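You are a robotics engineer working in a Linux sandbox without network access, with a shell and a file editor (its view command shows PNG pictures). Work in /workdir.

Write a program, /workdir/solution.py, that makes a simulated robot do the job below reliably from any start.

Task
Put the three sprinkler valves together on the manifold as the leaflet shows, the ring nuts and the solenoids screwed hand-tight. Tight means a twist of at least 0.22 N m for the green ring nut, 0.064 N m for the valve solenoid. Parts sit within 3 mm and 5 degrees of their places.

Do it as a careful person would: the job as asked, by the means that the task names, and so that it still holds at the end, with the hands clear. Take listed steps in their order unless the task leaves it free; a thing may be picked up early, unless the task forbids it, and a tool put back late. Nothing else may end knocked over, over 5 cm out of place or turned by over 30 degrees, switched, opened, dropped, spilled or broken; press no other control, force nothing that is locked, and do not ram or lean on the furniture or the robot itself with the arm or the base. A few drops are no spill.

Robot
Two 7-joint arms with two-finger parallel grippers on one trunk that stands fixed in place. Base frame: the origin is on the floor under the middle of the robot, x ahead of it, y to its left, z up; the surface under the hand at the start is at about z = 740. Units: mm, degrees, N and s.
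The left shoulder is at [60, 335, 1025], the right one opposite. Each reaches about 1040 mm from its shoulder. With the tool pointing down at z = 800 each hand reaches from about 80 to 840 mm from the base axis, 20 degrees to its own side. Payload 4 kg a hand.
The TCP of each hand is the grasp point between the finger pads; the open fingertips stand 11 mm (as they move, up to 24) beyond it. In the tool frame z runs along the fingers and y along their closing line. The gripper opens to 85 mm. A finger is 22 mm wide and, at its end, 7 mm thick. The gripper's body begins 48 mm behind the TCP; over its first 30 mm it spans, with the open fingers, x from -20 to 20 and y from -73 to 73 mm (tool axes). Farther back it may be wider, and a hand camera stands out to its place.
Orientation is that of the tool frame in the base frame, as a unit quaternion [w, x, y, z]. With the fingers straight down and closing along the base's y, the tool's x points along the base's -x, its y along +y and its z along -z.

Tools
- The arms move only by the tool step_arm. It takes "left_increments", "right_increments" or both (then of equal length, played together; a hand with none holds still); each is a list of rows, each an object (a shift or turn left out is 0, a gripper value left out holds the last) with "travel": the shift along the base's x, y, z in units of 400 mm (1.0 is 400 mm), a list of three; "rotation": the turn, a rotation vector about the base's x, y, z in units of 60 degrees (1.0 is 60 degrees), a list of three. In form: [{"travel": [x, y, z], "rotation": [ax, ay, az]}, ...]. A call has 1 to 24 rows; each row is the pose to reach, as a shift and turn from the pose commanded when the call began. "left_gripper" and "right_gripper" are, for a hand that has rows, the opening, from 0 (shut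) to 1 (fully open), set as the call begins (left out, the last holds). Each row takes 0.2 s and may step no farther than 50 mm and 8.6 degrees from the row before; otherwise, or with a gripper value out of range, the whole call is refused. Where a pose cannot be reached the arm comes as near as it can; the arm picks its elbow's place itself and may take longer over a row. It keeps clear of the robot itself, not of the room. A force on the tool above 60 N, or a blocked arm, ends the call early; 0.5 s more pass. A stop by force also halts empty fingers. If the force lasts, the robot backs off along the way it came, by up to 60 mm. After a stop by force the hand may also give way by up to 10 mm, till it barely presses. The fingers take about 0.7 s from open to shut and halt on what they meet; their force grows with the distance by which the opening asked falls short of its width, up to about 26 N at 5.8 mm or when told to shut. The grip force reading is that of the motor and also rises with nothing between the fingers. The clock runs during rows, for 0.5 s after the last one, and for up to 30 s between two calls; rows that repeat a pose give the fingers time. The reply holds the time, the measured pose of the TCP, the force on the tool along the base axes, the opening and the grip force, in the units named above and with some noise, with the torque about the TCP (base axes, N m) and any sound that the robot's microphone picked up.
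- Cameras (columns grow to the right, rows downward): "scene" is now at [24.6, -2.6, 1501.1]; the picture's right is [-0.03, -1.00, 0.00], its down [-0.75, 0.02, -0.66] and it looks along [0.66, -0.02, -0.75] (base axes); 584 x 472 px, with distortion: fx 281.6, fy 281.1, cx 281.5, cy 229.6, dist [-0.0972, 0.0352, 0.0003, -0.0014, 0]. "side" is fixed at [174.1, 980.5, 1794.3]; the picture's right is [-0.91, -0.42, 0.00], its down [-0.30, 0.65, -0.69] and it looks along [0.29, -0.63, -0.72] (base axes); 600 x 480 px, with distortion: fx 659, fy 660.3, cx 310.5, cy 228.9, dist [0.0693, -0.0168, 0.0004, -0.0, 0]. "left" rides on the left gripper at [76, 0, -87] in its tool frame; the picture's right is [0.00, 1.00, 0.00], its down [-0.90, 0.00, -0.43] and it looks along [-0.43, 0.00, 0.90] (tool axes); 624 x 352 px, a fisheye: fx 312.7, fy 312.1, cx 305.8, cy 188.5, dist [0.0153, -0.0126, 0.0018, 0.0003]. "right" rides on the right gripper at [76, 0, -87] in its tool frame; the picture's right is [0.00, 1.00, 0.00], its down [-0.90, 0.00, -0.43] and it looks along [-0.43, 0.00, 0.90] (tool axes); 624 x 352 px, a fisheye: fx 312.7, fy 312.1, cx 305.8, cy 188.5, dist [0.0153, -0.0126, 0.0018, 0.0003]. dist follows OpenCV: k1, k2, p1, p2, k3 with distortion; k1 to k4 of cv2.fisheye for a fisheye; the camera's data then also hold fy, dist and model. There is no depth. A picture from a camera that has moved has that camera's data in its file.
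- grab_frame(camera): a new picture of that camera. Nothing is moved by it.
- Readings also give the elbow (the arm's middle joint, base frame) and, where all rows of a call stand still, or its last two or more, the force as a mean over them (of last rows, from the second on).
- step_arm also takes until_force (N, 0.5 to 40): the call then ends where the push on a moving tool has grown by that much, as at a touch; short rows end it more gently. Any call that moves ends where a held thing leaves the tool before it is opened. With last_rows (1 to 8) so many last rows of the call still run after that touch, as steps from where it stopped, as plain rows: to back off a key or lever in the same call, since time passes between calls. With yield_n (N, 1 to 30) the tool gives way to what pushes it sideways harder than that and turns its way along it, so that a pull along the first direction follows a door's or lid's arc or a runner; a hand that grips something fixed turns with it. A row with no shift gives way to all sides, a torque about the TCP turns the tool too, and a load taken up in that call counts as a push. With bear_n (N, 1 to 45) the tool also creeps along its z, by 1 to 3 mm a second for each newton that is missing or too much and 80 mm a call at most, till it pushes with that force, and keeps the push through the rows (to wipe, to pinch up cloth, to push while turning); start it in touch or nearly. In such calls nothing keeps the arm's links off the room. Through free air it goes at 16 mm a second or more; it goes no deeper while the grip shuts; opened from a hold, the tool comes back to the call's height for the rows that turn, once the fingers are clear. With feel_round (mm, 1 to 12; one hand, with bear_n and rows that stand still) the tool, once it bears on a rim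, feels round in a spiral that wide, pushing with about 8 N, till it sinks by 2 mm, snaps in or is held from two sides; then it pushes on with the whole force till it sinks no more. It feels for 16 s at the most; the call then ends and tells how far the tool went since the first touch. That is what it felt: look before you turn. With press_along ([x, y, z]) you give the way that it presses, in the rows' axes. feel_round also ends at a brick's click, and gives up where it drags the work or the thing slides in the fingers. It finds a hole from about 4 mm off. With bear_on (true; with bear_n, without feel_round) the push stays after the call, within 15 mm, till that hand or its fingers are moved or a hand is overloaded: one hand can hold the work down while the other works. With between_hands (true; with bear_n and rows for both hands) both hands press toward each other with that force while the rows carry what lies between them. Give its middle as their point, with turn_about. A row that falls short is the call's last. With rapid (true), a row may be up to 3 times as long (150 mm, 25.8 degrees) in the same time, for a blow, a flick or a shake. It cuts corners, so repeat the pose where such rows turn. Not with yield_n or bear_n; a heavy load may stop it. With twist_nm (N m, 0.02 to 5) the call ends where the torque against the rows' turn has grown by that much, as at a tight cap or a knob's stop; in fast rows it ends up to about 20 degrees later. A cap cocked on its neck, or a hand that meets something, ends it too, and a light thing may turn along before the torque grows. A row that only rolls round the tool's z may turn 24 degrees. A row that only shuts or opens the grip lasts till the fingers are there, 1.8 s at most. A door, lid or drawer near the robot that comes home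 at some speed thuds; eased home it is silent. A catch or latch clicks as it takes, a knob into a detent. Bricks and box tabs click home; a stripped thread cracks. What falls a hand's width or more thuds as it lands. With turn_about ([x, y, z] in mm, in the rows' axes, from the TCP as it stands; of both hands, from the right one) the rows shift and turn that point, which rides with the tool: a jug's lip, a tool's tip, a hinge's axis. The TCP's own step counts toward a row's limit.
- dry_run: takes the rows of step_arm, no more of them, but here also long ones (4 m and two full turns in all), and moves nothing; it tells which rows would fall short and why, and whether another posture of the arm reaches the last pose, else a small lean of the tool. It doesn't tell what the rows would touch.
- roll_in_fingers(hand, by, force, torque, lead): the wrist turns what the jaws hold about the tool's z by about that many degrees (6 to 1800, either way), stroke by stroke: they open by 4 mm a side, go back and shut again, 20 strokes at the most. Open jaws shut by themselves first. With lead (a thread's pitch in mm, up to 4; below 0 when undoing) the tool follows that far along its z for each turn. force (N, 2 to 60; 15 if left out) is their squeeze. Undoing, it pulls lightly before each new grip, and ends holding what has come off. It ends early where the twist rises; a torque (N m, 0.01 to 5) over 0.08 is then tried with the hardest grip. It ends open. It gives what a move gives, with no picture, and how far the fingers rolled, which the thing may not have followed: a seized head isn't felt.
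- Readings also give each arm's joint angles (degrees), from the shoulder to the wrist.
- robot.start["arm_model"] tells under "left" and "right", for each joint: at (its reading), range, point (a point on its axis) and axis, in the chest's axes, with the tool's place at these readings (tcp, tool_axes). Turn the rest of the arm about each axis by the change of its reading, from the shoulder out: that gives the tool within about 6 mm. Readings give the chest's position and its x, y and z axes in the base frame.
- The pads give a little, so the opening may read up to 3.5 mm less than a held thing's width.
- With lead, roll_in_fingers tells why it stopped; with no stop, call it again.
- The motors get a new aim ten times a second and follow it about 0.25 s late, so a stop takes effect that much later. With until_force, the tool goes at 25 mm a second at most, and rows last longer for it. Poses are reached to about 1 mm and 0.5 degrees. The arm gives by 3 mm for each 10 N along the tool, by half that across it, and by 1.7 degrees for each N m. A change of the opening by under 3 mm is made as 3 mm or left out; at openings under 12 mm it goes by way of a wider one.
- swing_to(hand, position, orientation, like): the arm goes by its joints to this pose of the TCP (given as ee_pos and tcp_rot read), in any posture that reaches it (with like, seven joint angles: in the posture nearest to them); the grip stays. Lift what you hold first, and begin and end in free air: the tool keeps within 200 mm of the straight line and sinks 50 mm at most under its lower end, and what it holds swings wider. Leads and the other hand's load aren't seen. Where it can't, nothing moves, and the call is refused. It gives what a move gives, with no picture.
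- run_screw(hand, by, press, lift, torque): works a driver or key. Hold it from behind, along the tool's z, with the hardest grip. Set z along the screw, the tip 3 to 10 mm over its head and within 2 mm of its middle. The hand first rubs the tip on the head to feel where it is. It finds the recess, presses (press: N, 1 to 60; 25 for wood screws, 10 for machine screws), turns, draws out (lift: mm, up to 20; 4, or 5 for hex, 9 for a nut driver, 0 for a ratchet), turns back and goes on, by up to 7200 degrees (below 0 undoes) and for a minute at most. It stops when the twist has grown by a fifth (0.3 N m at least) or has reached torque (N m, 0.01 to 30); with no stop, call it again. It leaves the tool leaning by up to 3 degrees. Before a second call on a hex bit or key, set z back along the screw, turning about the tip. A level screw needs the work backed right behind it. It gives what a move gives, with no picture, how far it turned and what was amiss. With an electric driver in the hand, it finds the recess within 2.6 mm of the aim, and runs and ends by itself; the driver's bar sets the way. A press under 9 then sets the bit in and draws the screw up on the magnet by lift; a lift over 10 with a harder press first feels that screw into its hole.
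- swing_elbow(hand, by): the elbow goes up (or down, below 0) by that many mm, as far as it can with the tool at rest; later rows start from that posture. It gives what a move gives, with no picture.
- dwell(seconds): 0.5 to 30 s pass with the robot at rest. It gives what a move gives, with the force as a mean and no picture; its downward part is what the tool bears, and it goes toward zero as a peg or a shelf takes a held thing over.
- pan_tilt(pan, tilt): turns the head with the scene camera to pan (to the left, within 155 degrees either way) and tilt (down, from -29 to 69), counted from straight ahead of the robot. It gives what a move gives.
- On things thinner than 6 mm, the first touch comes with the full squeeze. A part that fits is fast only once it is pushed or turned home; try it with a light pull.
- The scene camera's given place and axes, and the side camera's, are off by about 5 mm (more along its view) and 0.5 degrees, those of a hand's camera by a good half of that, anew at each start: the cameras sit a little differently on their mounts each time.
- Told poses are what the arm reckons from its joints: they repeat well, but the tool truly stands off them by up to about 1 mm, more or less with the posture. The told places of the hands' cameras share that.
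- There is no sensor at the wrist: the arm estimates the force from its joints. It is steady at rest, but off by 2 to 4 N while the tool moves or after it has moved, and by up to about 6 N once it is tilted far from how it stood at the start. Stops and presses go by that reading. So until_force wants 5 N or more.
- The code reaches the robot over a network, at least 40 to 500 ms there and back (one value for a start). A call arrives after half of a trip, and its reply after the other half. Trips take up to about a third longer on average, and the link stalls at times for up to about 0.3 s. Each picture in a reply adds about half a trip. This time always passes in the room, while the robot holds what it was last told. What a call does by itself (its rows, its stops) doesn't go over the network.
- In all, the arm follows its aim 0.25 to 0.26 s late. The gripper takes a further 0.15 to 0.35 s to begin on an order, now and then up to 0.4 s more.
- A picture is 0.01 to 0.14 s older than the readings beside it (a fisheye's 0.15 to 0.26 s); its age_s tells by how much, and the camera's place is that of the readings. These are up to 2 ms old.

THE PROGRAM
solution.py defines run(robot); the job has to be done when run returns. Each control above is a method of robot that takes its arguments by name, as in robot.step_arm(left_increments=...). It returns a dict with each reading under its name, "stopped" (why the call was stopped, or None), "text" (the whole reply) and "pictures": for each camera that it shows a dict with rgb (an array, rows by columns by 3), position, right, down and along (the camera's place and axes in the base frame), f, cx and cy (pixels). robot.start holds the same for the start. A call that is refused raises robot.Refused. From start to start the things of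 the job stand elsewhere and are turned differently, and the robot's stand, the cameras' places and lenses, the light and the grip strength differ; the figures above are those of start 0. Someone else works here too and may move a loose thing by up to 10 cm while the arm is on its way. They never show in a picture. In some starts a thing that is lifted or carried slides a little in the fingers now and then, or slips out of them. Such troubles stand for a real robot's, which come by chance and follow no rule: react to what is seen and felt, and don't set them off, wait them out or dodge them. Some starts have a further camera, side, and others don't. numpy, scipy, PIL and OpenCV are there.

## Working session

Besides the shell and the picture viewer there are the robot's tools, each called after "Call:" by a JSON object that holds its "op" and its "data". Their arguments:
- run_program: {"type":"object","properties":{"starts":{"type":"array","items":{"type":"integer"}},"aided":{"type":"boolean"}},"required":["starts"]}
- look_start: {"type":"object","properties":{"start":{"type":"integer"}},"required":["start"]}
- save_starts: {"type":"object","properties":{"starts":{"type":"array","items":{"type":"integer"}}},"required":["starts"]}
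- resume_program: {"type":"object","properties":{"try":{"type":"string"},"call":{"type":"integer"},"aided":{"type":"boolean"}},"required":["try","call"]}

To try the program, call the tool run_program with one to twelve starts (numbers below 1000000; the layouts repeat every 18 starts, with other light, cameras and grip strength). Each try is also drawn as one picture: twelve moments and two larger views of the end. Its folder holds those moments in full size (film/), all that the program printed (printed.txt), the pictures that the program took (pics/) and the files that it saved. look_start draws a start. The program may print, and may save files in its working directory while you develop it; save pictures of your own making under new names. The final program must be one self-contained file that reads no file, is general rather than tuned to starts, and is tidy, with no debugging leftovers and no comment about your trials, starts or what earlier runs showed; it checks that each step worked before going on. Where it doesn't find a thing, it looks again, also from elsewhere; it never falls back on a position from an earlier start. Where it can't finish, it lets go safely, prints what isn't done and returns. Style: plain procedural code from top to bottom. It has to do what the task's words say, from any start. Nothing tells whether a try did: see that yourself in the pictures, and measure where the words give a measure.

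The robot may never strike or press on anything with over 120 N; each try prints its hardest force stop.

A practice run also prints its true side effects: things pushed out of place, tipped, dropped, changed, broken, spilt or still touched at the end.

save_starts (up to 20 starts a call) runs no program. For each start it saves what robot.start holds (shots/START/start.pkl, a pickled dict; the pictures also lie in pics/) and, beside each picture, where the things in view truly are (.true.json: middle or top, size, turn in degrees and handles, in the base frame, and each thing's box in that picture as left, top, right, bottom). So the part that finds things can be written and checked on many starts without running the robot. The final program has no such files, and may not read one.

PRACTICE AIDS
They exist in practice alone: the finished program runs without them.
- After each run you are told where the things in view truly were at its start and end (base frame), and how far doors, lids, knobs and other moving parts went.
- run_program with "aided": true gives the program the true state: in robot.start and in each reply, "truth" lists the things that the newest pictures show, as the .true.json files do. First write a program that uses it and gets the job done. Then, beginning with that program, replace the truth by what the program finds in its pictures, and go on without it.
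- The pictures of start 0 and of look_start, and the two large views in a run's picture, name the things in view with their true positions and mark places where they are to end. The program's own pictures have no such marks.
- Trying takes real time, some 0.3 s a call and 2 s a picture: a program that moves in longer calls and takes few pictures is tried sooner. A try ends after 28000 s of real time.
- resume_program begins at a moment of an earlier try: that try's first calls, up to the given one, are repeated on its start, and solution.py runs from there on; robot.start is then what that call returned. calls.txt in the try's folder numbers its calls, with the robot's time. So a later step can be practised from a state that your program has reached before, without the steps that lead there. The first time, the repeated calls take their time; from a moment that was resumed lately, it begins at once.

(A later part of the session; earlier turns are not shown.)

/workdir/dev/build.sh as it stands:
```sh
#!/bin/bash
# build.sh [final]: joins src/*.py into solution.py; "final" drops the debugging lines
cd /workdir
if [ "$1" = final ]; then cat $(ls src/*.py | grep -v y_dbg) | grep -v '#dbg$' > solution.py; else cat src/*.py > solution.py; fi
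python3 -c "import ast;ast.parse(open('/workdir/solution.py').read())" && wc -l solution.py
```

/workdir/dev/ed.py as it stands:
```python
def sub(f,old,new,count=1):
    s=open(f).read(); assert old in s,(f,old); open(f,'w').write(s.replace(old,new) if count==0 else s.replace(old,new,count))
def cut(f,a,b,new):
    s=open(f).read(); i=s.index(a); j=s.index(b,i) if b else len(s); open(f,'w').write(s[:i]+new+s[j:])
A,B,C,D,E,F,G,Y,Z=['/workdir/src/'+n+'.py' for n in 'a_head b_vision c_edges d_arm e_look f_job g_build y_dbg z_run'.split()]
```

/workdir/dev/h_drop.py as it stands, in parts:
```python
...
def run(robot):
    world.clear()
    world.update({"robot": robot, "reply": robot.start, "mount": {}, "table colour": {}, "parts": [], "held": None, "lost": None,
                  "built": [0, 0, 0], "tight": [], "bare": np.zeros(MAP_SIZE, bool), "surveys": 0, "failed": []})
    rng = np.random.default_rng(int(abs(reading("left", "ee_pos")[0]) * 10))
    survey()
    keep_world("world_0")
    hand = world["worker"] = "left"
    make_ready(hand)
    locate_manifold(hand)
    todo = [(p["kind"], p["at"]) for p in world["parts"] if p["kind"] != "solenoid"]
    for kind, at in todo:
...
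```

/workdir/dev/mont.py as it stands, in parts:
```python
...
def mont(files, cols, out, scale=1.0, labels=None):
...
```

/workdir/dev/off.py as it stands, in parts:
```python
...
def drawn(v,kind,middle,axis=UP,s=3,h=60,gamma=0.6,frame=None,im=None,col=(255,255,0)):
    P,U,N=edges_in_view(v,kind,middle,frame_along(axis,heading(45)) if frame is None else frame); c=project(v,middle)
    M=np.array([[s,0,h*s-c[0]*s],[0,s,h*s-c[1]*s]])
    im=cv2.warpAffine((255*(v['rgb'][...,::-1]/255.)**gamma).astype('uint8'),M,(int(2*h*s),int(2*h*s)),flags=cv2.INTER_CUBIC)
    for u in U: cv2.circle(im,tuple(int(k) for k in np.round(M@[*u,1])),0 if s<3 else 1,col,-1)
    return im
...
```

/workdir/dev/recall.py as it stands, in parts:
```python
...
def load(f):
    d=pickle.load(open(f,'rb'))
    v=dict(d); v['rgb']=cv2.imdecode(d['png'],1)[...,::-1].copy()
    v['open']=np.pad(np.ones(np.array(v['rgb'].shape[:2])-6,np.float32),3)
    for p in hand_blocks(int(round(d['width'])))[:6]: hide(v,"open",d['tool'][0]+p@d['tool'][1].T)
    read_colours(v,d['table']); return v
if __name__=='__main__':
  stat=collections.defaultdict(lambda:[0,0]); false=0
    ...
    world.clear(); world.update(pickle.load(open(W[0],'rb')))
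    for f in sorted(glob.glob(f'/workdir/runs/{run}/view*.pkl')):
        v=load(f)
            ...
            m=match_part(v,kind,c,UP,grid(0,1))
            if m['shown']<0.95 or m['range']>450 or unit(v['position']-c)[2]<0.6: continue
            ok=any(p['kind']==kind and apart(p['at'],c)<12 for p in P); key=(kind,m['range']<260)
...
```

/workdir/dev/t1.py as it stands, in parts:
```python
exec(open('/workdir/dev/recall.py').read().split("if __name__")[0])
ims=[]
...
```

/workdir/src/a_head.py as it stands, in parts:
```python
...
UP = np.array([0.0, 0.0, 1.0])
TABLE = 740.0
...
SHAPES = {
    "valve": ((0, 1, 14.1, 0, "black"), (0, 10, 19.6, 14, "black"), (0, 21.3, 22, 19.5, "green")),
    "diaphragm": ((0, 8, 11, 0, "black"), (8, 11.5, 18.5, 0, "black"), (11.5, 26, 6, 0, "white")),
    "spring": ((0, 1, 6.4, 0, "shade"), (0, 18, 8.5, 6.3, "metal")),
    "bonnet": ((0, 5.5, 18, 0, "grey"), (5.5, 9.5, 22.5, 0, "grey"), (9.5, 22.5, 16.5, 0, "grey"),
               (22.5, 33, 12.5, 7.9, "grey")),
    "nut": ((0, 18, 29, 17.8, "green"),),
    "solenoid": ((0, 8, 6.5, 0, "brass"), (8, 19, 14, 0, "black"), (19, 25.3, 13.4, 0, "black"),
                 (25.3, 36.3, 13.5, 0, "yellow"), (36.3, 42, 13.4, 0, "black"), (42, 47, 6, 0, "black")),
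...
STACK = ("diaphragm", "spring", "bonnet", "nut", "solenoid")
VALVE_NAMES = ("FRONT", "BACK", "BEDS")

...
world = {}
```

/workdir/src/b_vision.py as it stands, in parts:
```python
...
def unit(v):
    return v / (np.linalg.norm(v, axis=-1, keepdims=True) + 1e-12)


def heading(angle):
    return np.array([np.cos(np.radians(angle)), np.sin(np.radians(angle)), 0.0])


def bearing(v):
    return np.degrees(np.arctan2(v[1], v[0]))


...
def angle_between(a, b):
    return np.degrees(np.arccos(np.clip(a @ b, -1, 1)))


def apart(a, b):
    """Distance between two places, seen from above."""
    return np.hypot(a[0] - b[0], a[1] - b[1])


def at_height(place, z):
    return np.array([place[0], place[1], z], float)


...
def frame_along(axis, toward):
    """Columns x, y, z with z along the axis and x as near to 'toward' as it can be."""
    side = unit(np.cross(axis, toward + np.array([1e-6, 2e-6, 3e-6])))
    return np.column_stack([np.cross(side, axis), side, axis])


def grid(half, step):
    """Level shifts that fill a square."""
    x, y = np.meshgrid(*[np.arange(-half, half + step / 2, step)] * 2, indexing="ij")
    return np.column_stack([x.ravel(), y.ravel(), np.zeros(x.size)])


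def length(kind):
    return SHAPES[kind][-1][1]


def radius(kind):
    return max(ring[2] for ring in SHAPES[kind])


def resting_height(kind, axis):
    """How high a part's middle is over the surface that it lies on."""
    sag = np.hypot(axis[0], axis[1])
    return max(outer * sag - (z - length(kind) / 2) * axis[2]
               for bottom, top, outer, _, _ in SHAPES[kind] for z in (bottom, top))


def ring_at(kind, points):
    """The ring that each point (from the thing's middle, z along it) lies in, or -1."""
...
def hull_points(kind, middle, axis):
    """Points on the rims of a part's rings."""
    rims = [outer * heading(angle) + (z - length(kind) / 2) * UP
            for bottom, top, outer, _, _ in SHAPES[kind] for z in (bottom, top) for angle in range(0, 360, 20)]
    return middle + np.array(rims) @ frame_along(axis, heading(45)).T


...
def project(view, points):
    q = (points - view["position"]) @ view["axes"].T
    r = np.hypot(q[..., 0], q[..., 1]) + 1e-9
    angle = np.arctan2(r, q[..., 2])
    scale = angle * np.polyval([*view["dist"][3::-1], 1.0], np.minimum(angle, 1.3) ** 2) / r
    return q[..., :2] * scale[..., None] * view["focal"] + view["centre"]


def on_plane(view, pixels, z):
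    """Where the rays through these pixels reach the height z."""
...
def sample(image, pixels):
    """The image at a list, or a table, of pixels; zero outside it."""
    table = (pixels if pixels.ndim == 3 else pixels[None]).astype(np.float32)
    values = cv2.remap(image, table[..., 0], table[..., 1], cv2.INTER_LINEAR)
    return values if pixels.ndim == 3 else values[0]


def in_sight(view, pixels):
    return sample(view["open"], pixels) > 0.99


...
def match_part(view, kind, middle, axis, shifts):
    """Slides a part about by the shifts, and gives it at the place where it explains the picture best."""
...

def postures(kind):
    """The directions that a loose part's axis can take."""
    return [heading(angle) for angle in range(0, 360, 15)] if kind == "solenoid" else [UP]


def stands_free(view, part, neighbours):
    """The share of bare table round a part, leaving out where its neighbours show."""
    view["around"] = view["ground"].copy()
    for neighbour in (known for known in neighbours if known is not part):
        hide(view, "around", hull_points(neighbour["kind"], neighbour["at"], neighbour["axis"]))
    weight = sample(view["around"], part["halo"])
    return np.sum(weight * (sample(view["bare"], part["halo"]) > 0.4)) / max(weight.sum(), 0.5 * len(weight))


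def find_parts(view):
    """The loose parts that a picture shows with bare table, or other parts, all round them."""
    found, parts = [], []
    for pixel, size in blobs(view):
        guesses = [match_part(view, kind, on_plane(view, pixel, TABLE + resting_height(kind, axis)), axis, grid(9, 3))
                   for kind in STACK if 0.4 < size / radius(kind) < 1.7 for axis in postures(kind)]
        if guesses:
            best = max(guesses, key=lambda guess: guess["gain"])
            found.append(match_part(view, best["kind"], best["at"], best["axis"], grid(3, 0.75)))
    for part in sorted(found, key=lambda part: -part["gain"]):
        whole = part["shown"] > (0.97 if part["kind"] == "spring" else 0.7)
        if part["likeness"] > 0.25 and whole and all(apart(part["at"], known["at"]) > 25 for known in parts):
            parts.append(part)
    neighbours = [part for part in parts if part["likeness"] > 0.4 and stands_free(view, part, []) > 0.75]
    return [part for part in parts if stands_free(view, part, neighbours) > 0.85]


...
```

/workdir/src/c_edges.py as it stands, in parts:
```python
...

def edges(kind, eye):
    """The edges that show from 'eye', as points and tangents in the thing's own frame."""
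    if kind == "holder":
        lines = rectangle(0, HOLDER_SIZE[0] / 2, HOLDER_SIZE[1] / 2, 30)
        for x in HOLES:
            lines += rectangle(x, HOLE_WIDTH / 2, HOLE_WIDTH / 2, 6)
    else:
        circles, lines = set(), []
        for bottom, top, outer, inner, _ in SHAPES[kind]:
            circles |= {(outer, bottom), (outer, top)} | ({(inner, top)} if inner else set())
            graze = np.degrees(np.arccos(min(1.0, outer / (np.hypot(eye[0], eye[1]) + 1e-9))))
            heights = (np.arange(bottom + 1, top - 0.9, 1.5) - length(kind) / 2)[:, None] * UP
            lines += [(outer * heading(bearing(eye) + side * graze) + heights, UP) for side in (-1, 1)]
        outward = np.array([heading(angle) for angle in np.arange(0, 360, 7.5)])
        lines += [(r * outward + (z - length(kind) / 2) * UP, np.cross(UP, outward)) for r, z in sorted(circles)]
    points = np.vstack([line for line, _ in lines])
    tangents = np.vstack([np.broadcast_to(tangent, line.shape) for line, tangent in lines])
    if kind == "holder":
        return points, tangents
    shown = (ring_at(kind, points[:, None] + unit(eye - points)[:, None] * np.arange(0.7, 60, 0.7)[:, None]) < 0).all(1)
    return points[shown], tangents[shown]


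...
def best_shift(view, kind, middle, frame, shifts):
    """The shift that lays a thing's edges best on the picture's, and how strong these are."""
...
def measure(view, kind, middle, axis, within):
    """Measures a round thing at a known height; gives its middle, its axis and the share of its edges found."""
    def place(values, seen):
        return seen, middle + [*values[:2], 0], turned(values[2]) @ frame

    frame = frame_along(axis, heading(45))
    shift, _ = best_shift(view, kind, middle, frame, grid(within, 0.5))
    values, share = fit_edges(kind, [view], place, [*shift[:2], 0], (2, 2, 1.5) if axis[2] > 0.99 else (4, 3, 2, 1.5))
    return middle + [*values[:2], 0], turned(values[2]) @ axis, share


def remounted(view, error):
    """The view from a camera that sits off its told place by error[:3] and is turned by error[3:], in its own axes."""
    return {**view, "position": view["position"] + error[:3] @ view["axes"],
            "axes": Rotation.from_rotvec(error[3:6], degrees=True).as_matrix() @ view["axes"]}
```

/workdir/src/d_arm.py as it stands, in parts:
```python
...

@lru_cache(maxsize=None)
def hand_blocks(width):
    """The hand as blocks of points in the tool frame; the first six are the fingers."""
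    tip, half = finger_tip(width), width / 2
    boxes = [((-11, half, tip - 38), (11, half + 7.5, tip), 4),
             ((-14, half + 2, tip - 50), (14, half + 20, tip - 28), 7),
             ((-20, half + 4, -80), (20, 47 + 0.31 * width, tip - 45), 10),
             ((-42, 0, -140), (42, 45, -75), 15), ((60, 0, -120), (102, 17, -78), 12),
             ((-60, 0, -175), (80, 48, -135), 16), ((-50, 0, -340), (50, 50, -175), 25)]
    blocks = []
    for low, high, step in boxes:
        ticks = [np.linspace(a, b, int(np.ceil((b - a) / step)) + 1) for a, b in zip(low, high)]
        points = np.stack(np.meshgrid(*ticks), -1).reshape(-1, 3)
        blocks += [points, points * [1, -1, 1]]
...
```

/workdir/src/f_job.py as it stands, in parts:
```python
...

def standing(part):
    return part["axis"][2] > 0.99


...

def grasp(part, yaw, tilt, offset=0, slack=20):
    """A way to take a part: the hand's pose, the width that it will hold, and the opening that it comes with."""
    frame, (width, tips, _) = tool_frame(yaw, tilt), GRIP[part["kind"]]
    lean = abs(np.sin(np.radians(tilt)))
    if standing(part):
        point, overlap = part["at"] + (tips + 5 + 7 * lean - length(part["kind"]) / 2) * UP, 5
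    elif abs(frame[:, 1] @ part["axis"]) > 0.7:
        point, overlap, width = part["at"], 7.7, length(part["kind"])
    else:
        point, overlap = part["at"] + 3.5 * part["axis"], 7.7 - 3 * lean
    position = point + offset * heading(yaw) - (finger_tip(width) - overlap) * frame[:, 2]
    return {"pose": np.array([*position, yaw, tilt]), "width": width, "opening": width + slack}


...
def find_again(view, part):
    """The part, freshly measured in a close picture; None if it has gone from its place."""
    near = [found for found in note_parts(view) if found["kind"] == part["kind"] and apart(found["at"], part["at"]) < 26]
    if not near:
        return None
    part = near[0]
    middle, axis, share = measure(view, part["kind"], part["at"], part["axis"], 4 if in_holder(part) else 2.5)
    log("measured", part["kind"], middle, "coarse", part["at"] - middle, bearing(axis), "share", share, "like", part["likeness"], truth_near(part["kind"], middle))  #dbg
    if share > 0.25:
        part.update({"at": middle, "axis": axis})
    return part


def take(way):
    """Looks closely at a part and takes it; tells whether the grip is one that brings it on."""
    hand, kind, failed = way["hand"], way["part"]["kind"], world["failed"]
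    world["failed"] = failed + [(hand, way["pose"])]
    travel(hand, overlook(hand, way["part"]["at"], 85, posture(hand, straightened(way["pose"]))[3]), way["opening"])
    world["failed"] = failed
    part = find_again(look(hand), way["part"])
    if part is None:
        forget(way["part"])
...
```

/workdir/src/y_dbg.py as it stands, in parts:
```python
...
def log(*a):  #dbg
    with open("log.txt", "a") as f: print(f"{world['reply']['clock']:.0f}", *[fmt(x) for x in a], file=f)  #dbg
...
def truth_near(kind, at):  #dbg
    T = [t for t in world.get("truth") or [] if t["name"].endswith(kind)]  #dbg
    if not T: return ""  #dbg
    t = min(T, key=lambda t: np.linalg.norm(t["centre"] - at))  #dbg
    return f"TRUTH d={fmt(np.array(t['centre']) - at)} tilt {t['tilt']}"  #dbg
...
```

View /workdir/dev/m1.png

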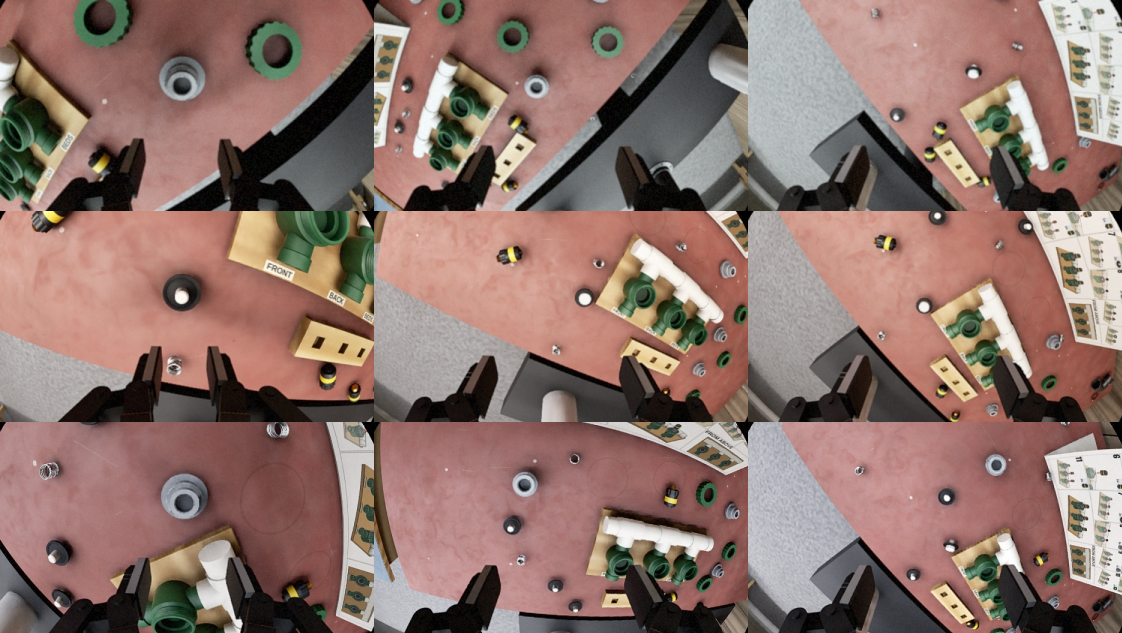

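```bash
cd /workdir && cat > dev/ups.py <<'EOF'
exec(open('/workdir/dev/recall.py').read().split("if __name__")[0])
def upset_cases(runs, maxrange=480, want=lambda t: t['tilt']>10):
    for run in runs:
        for f in sorted(glob.glob(f'/workdir/runs/{run}/view*.pkl')):
            d=pickle.load(open(f,'rb'))
            if d['world']['held'] or not d['truth']: continue
            v=None
            for t in d['truth']:
                kind=t['name'].split()[-1]; c=np.array(t['centre'],float)
                if kind not in STACK[:4] or not want(t) or c[2]>775: continue
                if np.linalg.norm(d['position']-c)>maxrange: continue
                v=v or load(f)
                if in_sight(v,project(v,hull_points(kind,c,UP))).all() and unit(v['position']-c)[2]>0.6: yield f,v,kind,c,t
def crop(v,c,mm=42,px=130):
    r=np.linalg.norm(v['position']-c); h=mm*312/r; s=px/2/h; p=project(v,c)
    return cv2.warpAffine((255*(v['rgb'][...,::-1]/255.)**0.7).astype('uint8'),np.array([[s,0,px/2-p[0]*s],[0,s,px/2-p[1]*s]]),(px,px),flags=cv2.INTER_CUBIC)
if __name__=='__main__':
    ims=[];cnt=collections.Counter()
    for f,v,kind,c,t in upset_cases(sys.argv[1:]):
        r=np.linalg.norm(v['position']-c); key=(f[:-12],tuple(c),r<260); cnt[key]+=1
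        if cnt[key]>2: continue
        im=crop(v,c); cv2.putText(im,f"{kind[:3]}{t['tilt']} {r:.0f}",(2,10),0,0.4,(255,255,255)); ims.append(im)
    print(len(ims),t); mont(ims,8,'dev/m1.png',1)
EOF
python3 dev/ups.py 022_start72 022_start73 022_start77 018_start43
```

```text
30 {'name': 'green ring nut', 'centre': [319.0, -118.0, 749.0], 'size': [59.0, 59.0, 18.0], 'yaw': -136.0, 'tilt': 180, 'foot_top_z': [740.0, 758.0]}
```

View /workdir/dev/m1.png

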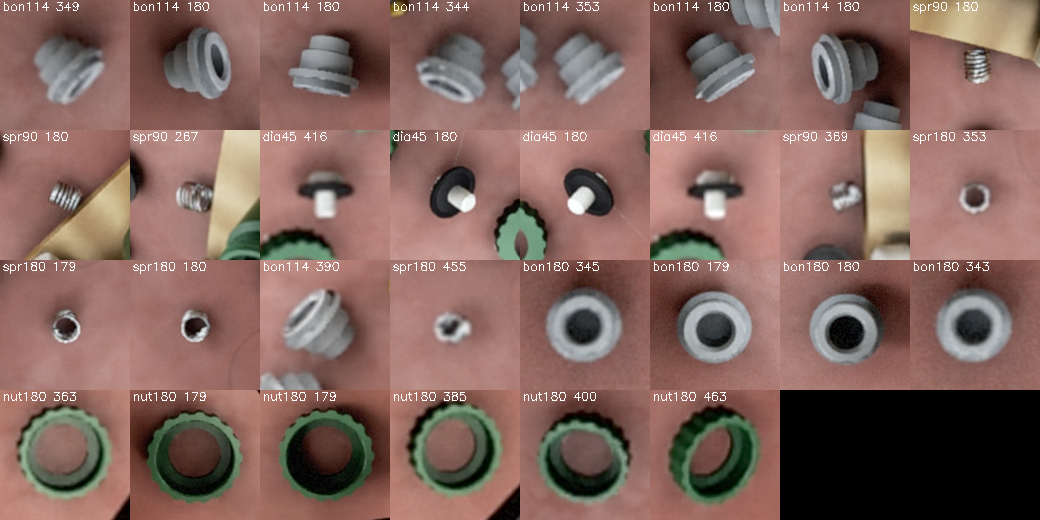

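```bash
cd /workdir && cat > /tmp/p4.py <<'EOF'
exec(open('/workdir/dev/ed.py').read())
sub(A,'''    "diaphragm": ((0, 8, 11, 0, "black"),''','''    "diaphragm": ((0, 8, 11, 0, "white"),''')
sub(A,'''    "bonnet": ((0, 5.5, 18, 0, "grey"), (5.5, 9.5, 22.5, 0, "grey"), (9.5, 22.5, 16.5, 0, "grey"),
               (22.5, 33, 12.5, 7.9, "grey")),
    "nut": ((0, 18, 29, 17.8, "green"),),
''','''    "bonnet": ((0, 5.5, 18, 11, "grey"), (5.5, 9.5, 22.5, 11, "grey"), (9.5, 22.5, 16.5, 11, "grey"),
               (19, 22.5, 16.5, 0, "grey"), (22.5, 33, 12.5, 7.9, "grey")),
    "nut": ((0, 18, 29, 23.5, "green"), (13.5, 18, 29, 17.8, "green")),
''')
sub(A,'''VALVE_NAMES =''','''# The leans from upright at which a part can lie on the table: first as it is laid out, then after a fall.
RESTS = {"diaphragm": (0, 45, 131), "spring": (0, 90), "bonnet": (0, 114, 180), "nut": (0, 90, 180), "solenoid": (90, 0)}
VALVE_NAMES =''')
cut(B,'def postures(kind):','def stands_free','''def leaning(lean, way):
    return np.cos(np.radians(lean)) * UP + np.sin(np.radians(lean)) * heading(way)


def postures(kind):
    """The directions that a loose part's axis can take."""
    leans = RESTS[kind] if kind in world["upset"] else RESTS[kind][:1]
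    return [leaning(lean, way) for lean in leans for way in (range(0, 360, 15) if lean % 180 else [0])]


''')
sub(B,'if 0.4 < size / radius(kind) < 1.7','if 0.3 < size / radius(kind) < 1.7')
sub(C,'''def edges(kind, eye):''','''@lru_cache(maxsize=None)
def creases(kind):
    """The circles, as (radius, height), along which a round thing's surface bends or changes its colour."""
    colours, circles = [ring[4] for ring in SHAPES[kind]] + [None], []
    for r, z in {(r, z) for bottom, top, outer, inner, _ in SHAPES[kind] for r in (outer, inner) for z in (bottom, top) if r}:
        beside = np.array([[r + out, 0, z + up - length(kind) / 2] for out in (-0.3, 0.3) for up in (-0.3, 0.3)])
        a, b, c, d = (colours[ring] for ring in ring_at(kind, beside))
        if (a, b) != (c, d) and (a, c) != (b, d):
            circles.append((r, z))
    return sorted(circles)


def edges(kind, eye):''')
sub(C,'''        circles, lines = set(), []
        for bottom, top, outer, inner, _ in SHAPES[kind]:
            circles |= {(outer, bottom), (outer, top)} | ({(inner, top)} if inner else set())
''','''        lines = []
        for bottom, top, outer, _, _ in SHAPES[kind]:
''')
sub(C,'for r, z in sorted(circles)]','for r, z in creases(kind)]')
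sub(C,'if axis[2] > 0.99 else','if abs(axis[2]) > 0.99 else')
sub(Z,'"failed": []})','"failed": [], "upset": set()})')
EOF
python3 /tmp/p4.py && cat > dev/post1.py <<'EOF'
exec(open('/workdir/dev/ups.py').read().split("\nif __name__")[0])
world['upset']=set(STACK)
for k in STACK: print(k,creases(k))
def scores(v,kind,c):
    v['ground']=v['open']; out={}
    for axis in postures(kind):
        m=match_part(v,kind,at_height(c,TABLE+resting_height(kind,axis)),axis,grid(7.5,1.5)); l=round(angle_between(axis,UP))
        if l not in out or m['gain']>out[l]['gain']: out[l]=m
    for l,m in out.items():
        m['strength']=best_shift(v,kind,m['at'],frame_along(m['axis'],heading(45)),grid(3,0.5))[1]
        m['mid'],m['ax'],m['share']=measure(v,kind,m['at'],m['axis'],3)
        m['s2']=best_shift(v,kind,m['mid'],frame_along(m['ax'],heading(45)),grid(0,0.5))[1]
    return out
ims=[]
for f,v,kind,c,t in upset_cases(['022_start72','022_start73','022_start77','018_start43'],230):
    o=scores(v,kind,c); print(kind,t['tilt'],' | '.join(f"{l}: g{m['gain']:.0f} l{m['likeness']:.2f} s{m['s2']:.2f} sh{m['share']:.2f} d{apart(m['mid'],c):.1f}" for l,m in o.items()))
    m=o[min(o,key=lambda l:abs(l-t['tilt']))]; ims.append(drawn(v,kind,m['mid'],m['ax'],s=1.6,h=62))
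mont(ims,6,'dev/m1.png',1)
EOF
python3 dev/post1.py
```

```text
diaphragm [(6, 11.5), (6, 26), (11, 0), (11, 8), (18.5, 8), (18.5, 11.5)]
spring [(6.3, 0), (6.3, 18), (6.4, 0), (6.4, 1), (8.5, 0), (8.5, 18)]
bonnet [(7.9, 22.5), (7.9, 33), (11, 0), (12.5, 22.5), (12.5, 33), (16.5, 9.5), (16.5, 22.5), (18, 0), (18, 5.5), (22.5, 5.5), (22.5, 9.5)]
nut [(17.8, 13.5), (17.8, 18), (23.5, 0), (29, 0), (29, 18)]
solenoid [(6, 42), (6, 47), (6.5, 0), (6.5, 8), (13.4, 19), (13.4, 25.3), (13.4, 36.3), (13.4, 42), (13.5, 25.3), (13.5, 36.3), (14, 8), (14, 19)]
bonnet 114 0: g1357 l0.76 s0.16 sh0.25 d6.5 | 114: g1422 l0.90 s0.28 sh0.71 d0.3 | 180: g1016 l0.57 s0.17 sh0.34 d3.5
bonnet 114 0: g1065 l0.59 s0.15 sh0.27 d1.4 | 114: g1372 l0.95 s0.30 sh0.66 d0.5 | 180: g657 l0.36 s0.16 sh0.26 d3.5
bonnet 114 0: g1105 l0.62 s0.15 sh0.31 d4.5 | 114: g1391 l0.96 s0.28 sh0.63 d0.9 | 180: g708 l0.40 s0.14 sh0.23 d3.3
bonnet 114 0: g1277 l0.70 s0.16 sh0.34 d3.7 | 114: g1387 l0.96 s0.27 sh0.69 d0.3 | 180: g812 l0.45 s0.15 sh0.31 d2.4
bonnet 114 0: g1372 l0.77 s0.18 sh0.28 d4.9 | 114: g1457 l0.93 s0.31 sh0.79 d0.6 | 180: g954 l0.54 s0.18 sh0.24 d3.0
bonnet 114 0: g976 l0.57 s0.14 sh0.26 d5.5 | 114: g1182 l0.95 s0.31 sh0.79 d0.4 | 180: g780 l0.45 s0.13 sh0.20 d2.8
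spring 90 0: g63 l0.45 s0.28 sh0.53 d1.1 | 90: g124 l0.75 s0.28 sh0.50 d1.6
spring 90 0: g44 l0.32 s0.26 sh0.45 d2.0 | 90: g115 l0.77 s0.24 sh0.45 d4.0
diaphragm 45 0: g533 l0.46 s0.20 sh0.32 d1.7 | 45: g790 l0.80 s0.30 sh0.56 d0.8 | 131: g499 l0.47 s0.20 sh0.32 d1.6
diaphragm 45 0: g546 l0.47 s0.19 sh0.29 d1.8 | 45: g804 l0.83 s0.28 sh0.50 d1.8 | 131: g546 l0.54 s0.20 sh0.39 d4.9
spring 90 0: g61 l0.43 s0.25 sh0.33 d2.0 | 90: g162 l1.02 s0.26 sh0.59 d3.9
diaphragm 45 0: g376 l0.37 s0.19 sh0.23 d5.9 | 45: g628 l0.65 s0.29 sh0.54 d0.9 | 131: g356 l0.33 s0.21 sh0.34 d2.8
spring 90 0: g45 l0.32 s0.23 sh0.32 d0.6 | 90: g133 l0.90 s0.28 sh0.69 d1.8
spring 90 0: g80 l0.51 s0.26 sh0.47 d2.3 | 90: g134 l0.90 s0.29 sh0.67 d2.7
spring 180 0: g171 l1.22 s0.30 sh0.52 d1.0 | 90: g90 l0.54 s0.22 sh0.38 d3.3
spring 90 0: g127 l0.77 s0.24 sh0.48 d0.3 | 90: g162 l0.93 s0.25 sh0.41 d1.2
spring 180 0: g192 l1.37 s0.31 sh0.47 d0.5 | 90: g101 l0.61 s0.21 sh0.29 d3.3
bonnet 180 0: g1700 l0.96 s0.20 sh0.27 d2.7 | 114: g1559 l0.93 s0.17 sh0.27 d3.5 | 180: g1614 l0.91 s0.31 sh0.68 d1.4
bonnet 180 0: g1624 l0.91 s0.21 sh0.34 d6.0 | 114: g1441 l0.86 s0.19 sh0.31 d5.0 | 180: g1392 l0.78 s0.29 sh0.61 d0.7
nut 180 0: g2111 l0.54 s0.22 sh0.28 d0.5 | 90: g-2 l-0.00 s0.12 sh0.19 d2.8 | 180: g2447 l0.63 s0.30 sh0.52 d0.8
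nut 180 0: g2240 l0.57 s0.21 sh0.39 d1.6 | 90: g-113 l-0.04 s0.13 sh0.22 d10.8 | 180: g2187 l0.56 s0.27 sh0.41 d1.5
```

View /workdir/dev/m1.png

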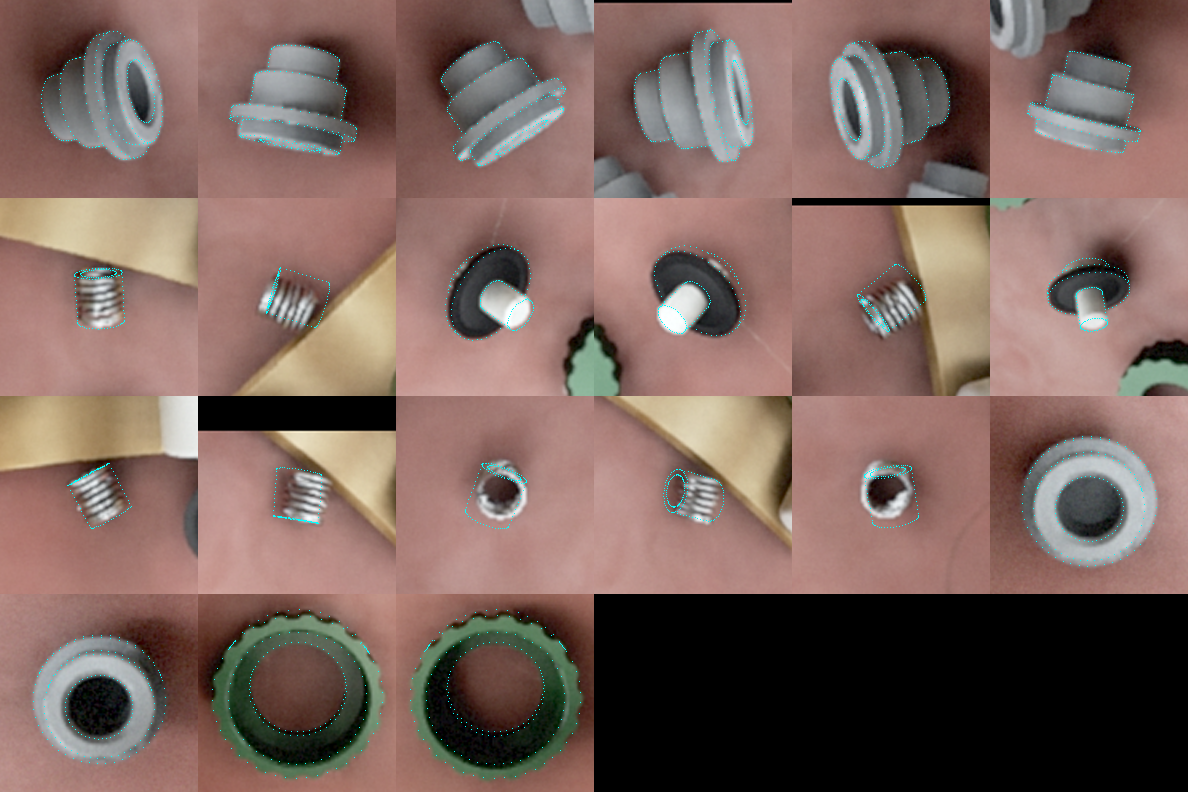

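```bash
cd /workdir && cat > /tmp/p5.py <<'EOF'
exec(open('/workdir/dev/ed.py').read())
cut(B,'def postures(kind):','def stands_free','''def rests(kind):
    return RESTS[kind] if kind in world["upset"] else RESTS[kind][:1]


def match_resting(view, kind, pixel, lean):
    """The best match for a part that lies on the table near a pixel, with this lean in any direction."""
    middle = on_plane(view, pixel, TABLE + resting_height(kind, leaning(lean, 0)))
    guesses = [match_part(view, kind, middle, leaning(lean, way), grid(9, 3)) for way in range(0, 360 if lean % 180 else 1, 15)]
    best = max(guesses, key=lambda guess: guess["gain"])
    return match_part(view, kind, best["at"], best["axis"], grid(3, 0.75))


''')
sub(B,'''        guesses = [match_part(view, kind, on_plane(view, pixel, TABLE + resting_height(kind, axis)), axis, grid(9, 3))
                   for kind in STACK if 0.3 < size / radius(kind) < 1.7 for axis in postures(kind)]
        if guesses:
            best = max(guesses, key=lambda guess: guess["gain"])
            found.append(match_part(view, best["kind"], best["at"], best["axis"], grid(3, 0.75)))
''','''        guesses = [match_resting(view, kind, pixel, lean) for kind in STACK for lean in rests(kind)
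                   if (0.2 if kind in world["upset"] else 0.4) < size / radius(kind) < 1.7]
        found += sorted(guesses, key=lambda guess: guess["gain"])[-1:]
''')
sub(C,'''def remounted(view, error):''','''def coil_axis(view, middle):
    """The axis of a lying spring: the picture changes most along it, and least along the coils."""
    def change(points, way):
        ahead, behind = (sample(view["smooth"], project(view, points + side * 0.7 * heading(way))) for side in (1, -1))
        return np.abs(ahead - behind).mean()

    top = middle + grid(4, 0.5) + 0.8 * radius("spring") * unit(view["position"] - middle)
    return heading(max(range(0, 180, 5), key=lambda way: change(top, way) / (change(top, way + 90) + 1)))


def measure_loose(view, part):
    """A loose part as measured by its edges, with how well it then fits the picture."""
    kind, middle, axis = part["kind"], part["at"], part["axis"]
    if kind == "spring" and not standing(part):
        axis = coil_axis(view, middle)
    else:
        *found, share = measure(view, kind, middle, axis, 4 if in_holder(part) else 2.5)
        middle, axis = found if share > 0.25 else (middle, axis)
    _, strength = best_shift(view, kind, middle, frame_along(axis, heading(45)), grid(1, 0.5))
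    return {**part, "at": middle, "axis": axis, "fit": part["gain"] * strength ** (0.5 if kind == "spring" else 1.5)}


def remounted(view, error):''')
cut(F,'def standing(part):','def grasp(part','')
sub(B,'''def resting_height(kind, axis):''','''def leaning(lean, way):
    return np.cos(np.radians(lean)) * UP + np.sin(np.radians(lean)) * heading(way)


def standing(part):
    return part["axis"][2] > 0.99


def in_holder(part):
    return part["at"][2] > TABLE + 31


def resting_height(kind, axis):''')
s=open(B).read(); i=s.rindex('def leaning(lean, way):'); j=s.index('def rests(kind)'); open(B,'w').write(s[:i]+s[j:])
cut(F,'''    part = near[0]
''','def take(way)','''    part, guesses = near[0], near[:1]
    if part["kind"] in world["upset"] and not in_holder(part):
        guesses = [match_resting(view, part["kind"], project(view, part["at"]), lean) for lean in rests(part["kind"])]
    part.update(max((measure_loose(view, guess) for guess in guesses), key=lambda guess: guess["fit"]))
    log("measured", part["kind"], part["at"], "lean", angle_between(part["axis"], UP), bearing(part["axis"]), "like", part["likeness"], truth_near(part["kind"], part["at"]))  #dbg
    return part


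''')
EOF
python3 /tmp/p5.py && bash dev/build.sh && cat > dev/post2.py <<'EOF'
exec(open('/workdir/dev/ups.py').read().split("\nif __name__")[0])
world['upset']=set(STACK)
runs=sys.argv[2:]; ims=[]; res=collections.defaultdict(list)
for f,v,kind,c,t in upset_cases(runs,215,(lambda t:t['tilt']>10) if sys.argv[1]=='u' else (lambda t:t['tilt']<5)):
    v['ground']=v['open']
    G={l:measure_loose(v,match_resting(v,kind,project(v,c+[1.5,-1,0]),l)) for l in RESTS[kind]}
    true=0 if kind=='spring' and t['tilt']>170 else min(G,key=lambda l:abs(l-t['tilt']))
    ratio=G[true]['fit']/max(1e-3,max(g['fit'] for l,g in G.items() if l!=true))
    res[kind,true].append((round(ratio,2),round(apart(G[true]['at'],c),1)))
    if ratio<1.1 or (sys.argv[1]=='u' and kind=='spring' and true):
        m=max(G.values(),key=lambda g:g['fit']); ims.append(drawn(v,kind,m['at'],m['axis'],s=1.6,h=62)); print(f[-22:],kind,t['tilt'],round(ratio,2))
for k,r in res.items(): print(k,len(r),'ratios',sorted(x[0] for x in r)[:6],'errs',sorted(x[1] for x in r)[::-1][:6])
if ims: mont(ims[:18],6,'dev/m1.png',1)
EOF
python3 dev/post2.py u 022_start72 022_start73 022_start77 018_start43; cp dev/m1.png dev/m2.png; python3 dev/post2.py n $(cd runs; ls -d 021* 022* 018*)
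```

```text
1594 solution.py
22_start72/view032.pkl spring 90 2.44
22_start72/view033.pkl spring 90 2.84
22_start72/view044.pkl spring 90 2.68
22_start72/view046.pkl spring 90 3.81
22_start72/view047.pkl spring 90 1.92
22_start72/view049.pkl spring 90 1.28
('bonnet', 114) 6 ratios [np.float32(1.29), np.float32(2.41), np.float32(2.7), np.float32(3.11), np.float32(3.21), np.float32(3.69)] errs [np.float64(4.1), np.float64(0.9), np.float64(0.6), np.float64(0.5), np.float64(0.4), np.float64(0.3)]
('spring', 90) 6 ratios [np.float32(1.28), np.float32(1.92), np.float32(2.44), np.float32(2.68), np.float32(2.84), np.float32(3.81)] errs [np.float64(3.8), np.float64(3.6), np.float64(3.1), np.float64(2.8), np.float64(1.6), np.float64(0.9)]
('diaphragm', 45) 2 ratios [np.float32(2.21), np.float32(2.32)] errs [np.float64(1.5), np.float64(0.1)]
('spring', 0) 2 ratios [np.float32(2.29), np.float32(2.35)] errs [np.float64(1.0), np.float64(0.5)]
('bonnet', 180) 2 ratios [np.float32(1.55), np.float32(1.74)] errs [np.float64(1.4), np.float64(0.7)]
('nut', 180) 2 ratios [np.float32(1.54), np.float32(1.85)] errs [np.float64(1.6), np.float64(0.8)]
18_start42/view023.pkl bonnet 0 0.4
18_start44/view045.pkl spring 0 0.99
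22_start72/view041.pkl spring 0 1.06
22_start77/view032.pkl spring 0 1.1
('diaphragm', 0) 62 ratios [np.float32(2.11), np.float32(2.24), np.float32(2.32), np.float32(2.35), np.float32(2.37), np.float32(2.37)] errs [np.float64(3.1), np.float64(3.1), np.float64(2.5), np.float64(2.0), np.float64(1.6), np.float64(1.6)]
('spring', 0) 56 ratios [np.float32(0.99), np.float32(1.06), np.float32(1.1), np.float32(1.13), np.float32(1.19), np.float32(1.21)] errs [np.float64(3.8), np.float64(3.3), np.float64(2.6), np.float64(2.2), np.float64(1.9), np.float64(1.6)]
('bonnet', 0) 73 ratios [np.float32(0.4), np.float32(1.53), np.float32(1.6), np.float32(1.6), np.float32(1.62), np.float32(1.64)] errs [np.float64(15.2), np.float64(4.0), np.float64(3.3), np.float64(2.9), np.float64(2.7), np.float64(2.0)]
('nut', 0) 81 ratios [np.float32(1.81), np.float32(1.89), np.float32(1.92), np.float32(2.06), np.float32(2.12), np.float32(2.14)] errs [np.float64(3.6), np.float64(3.4), np.float64(2.8), np.float64(2.3), np.float64(2.2), np.float64(2.1)]
```

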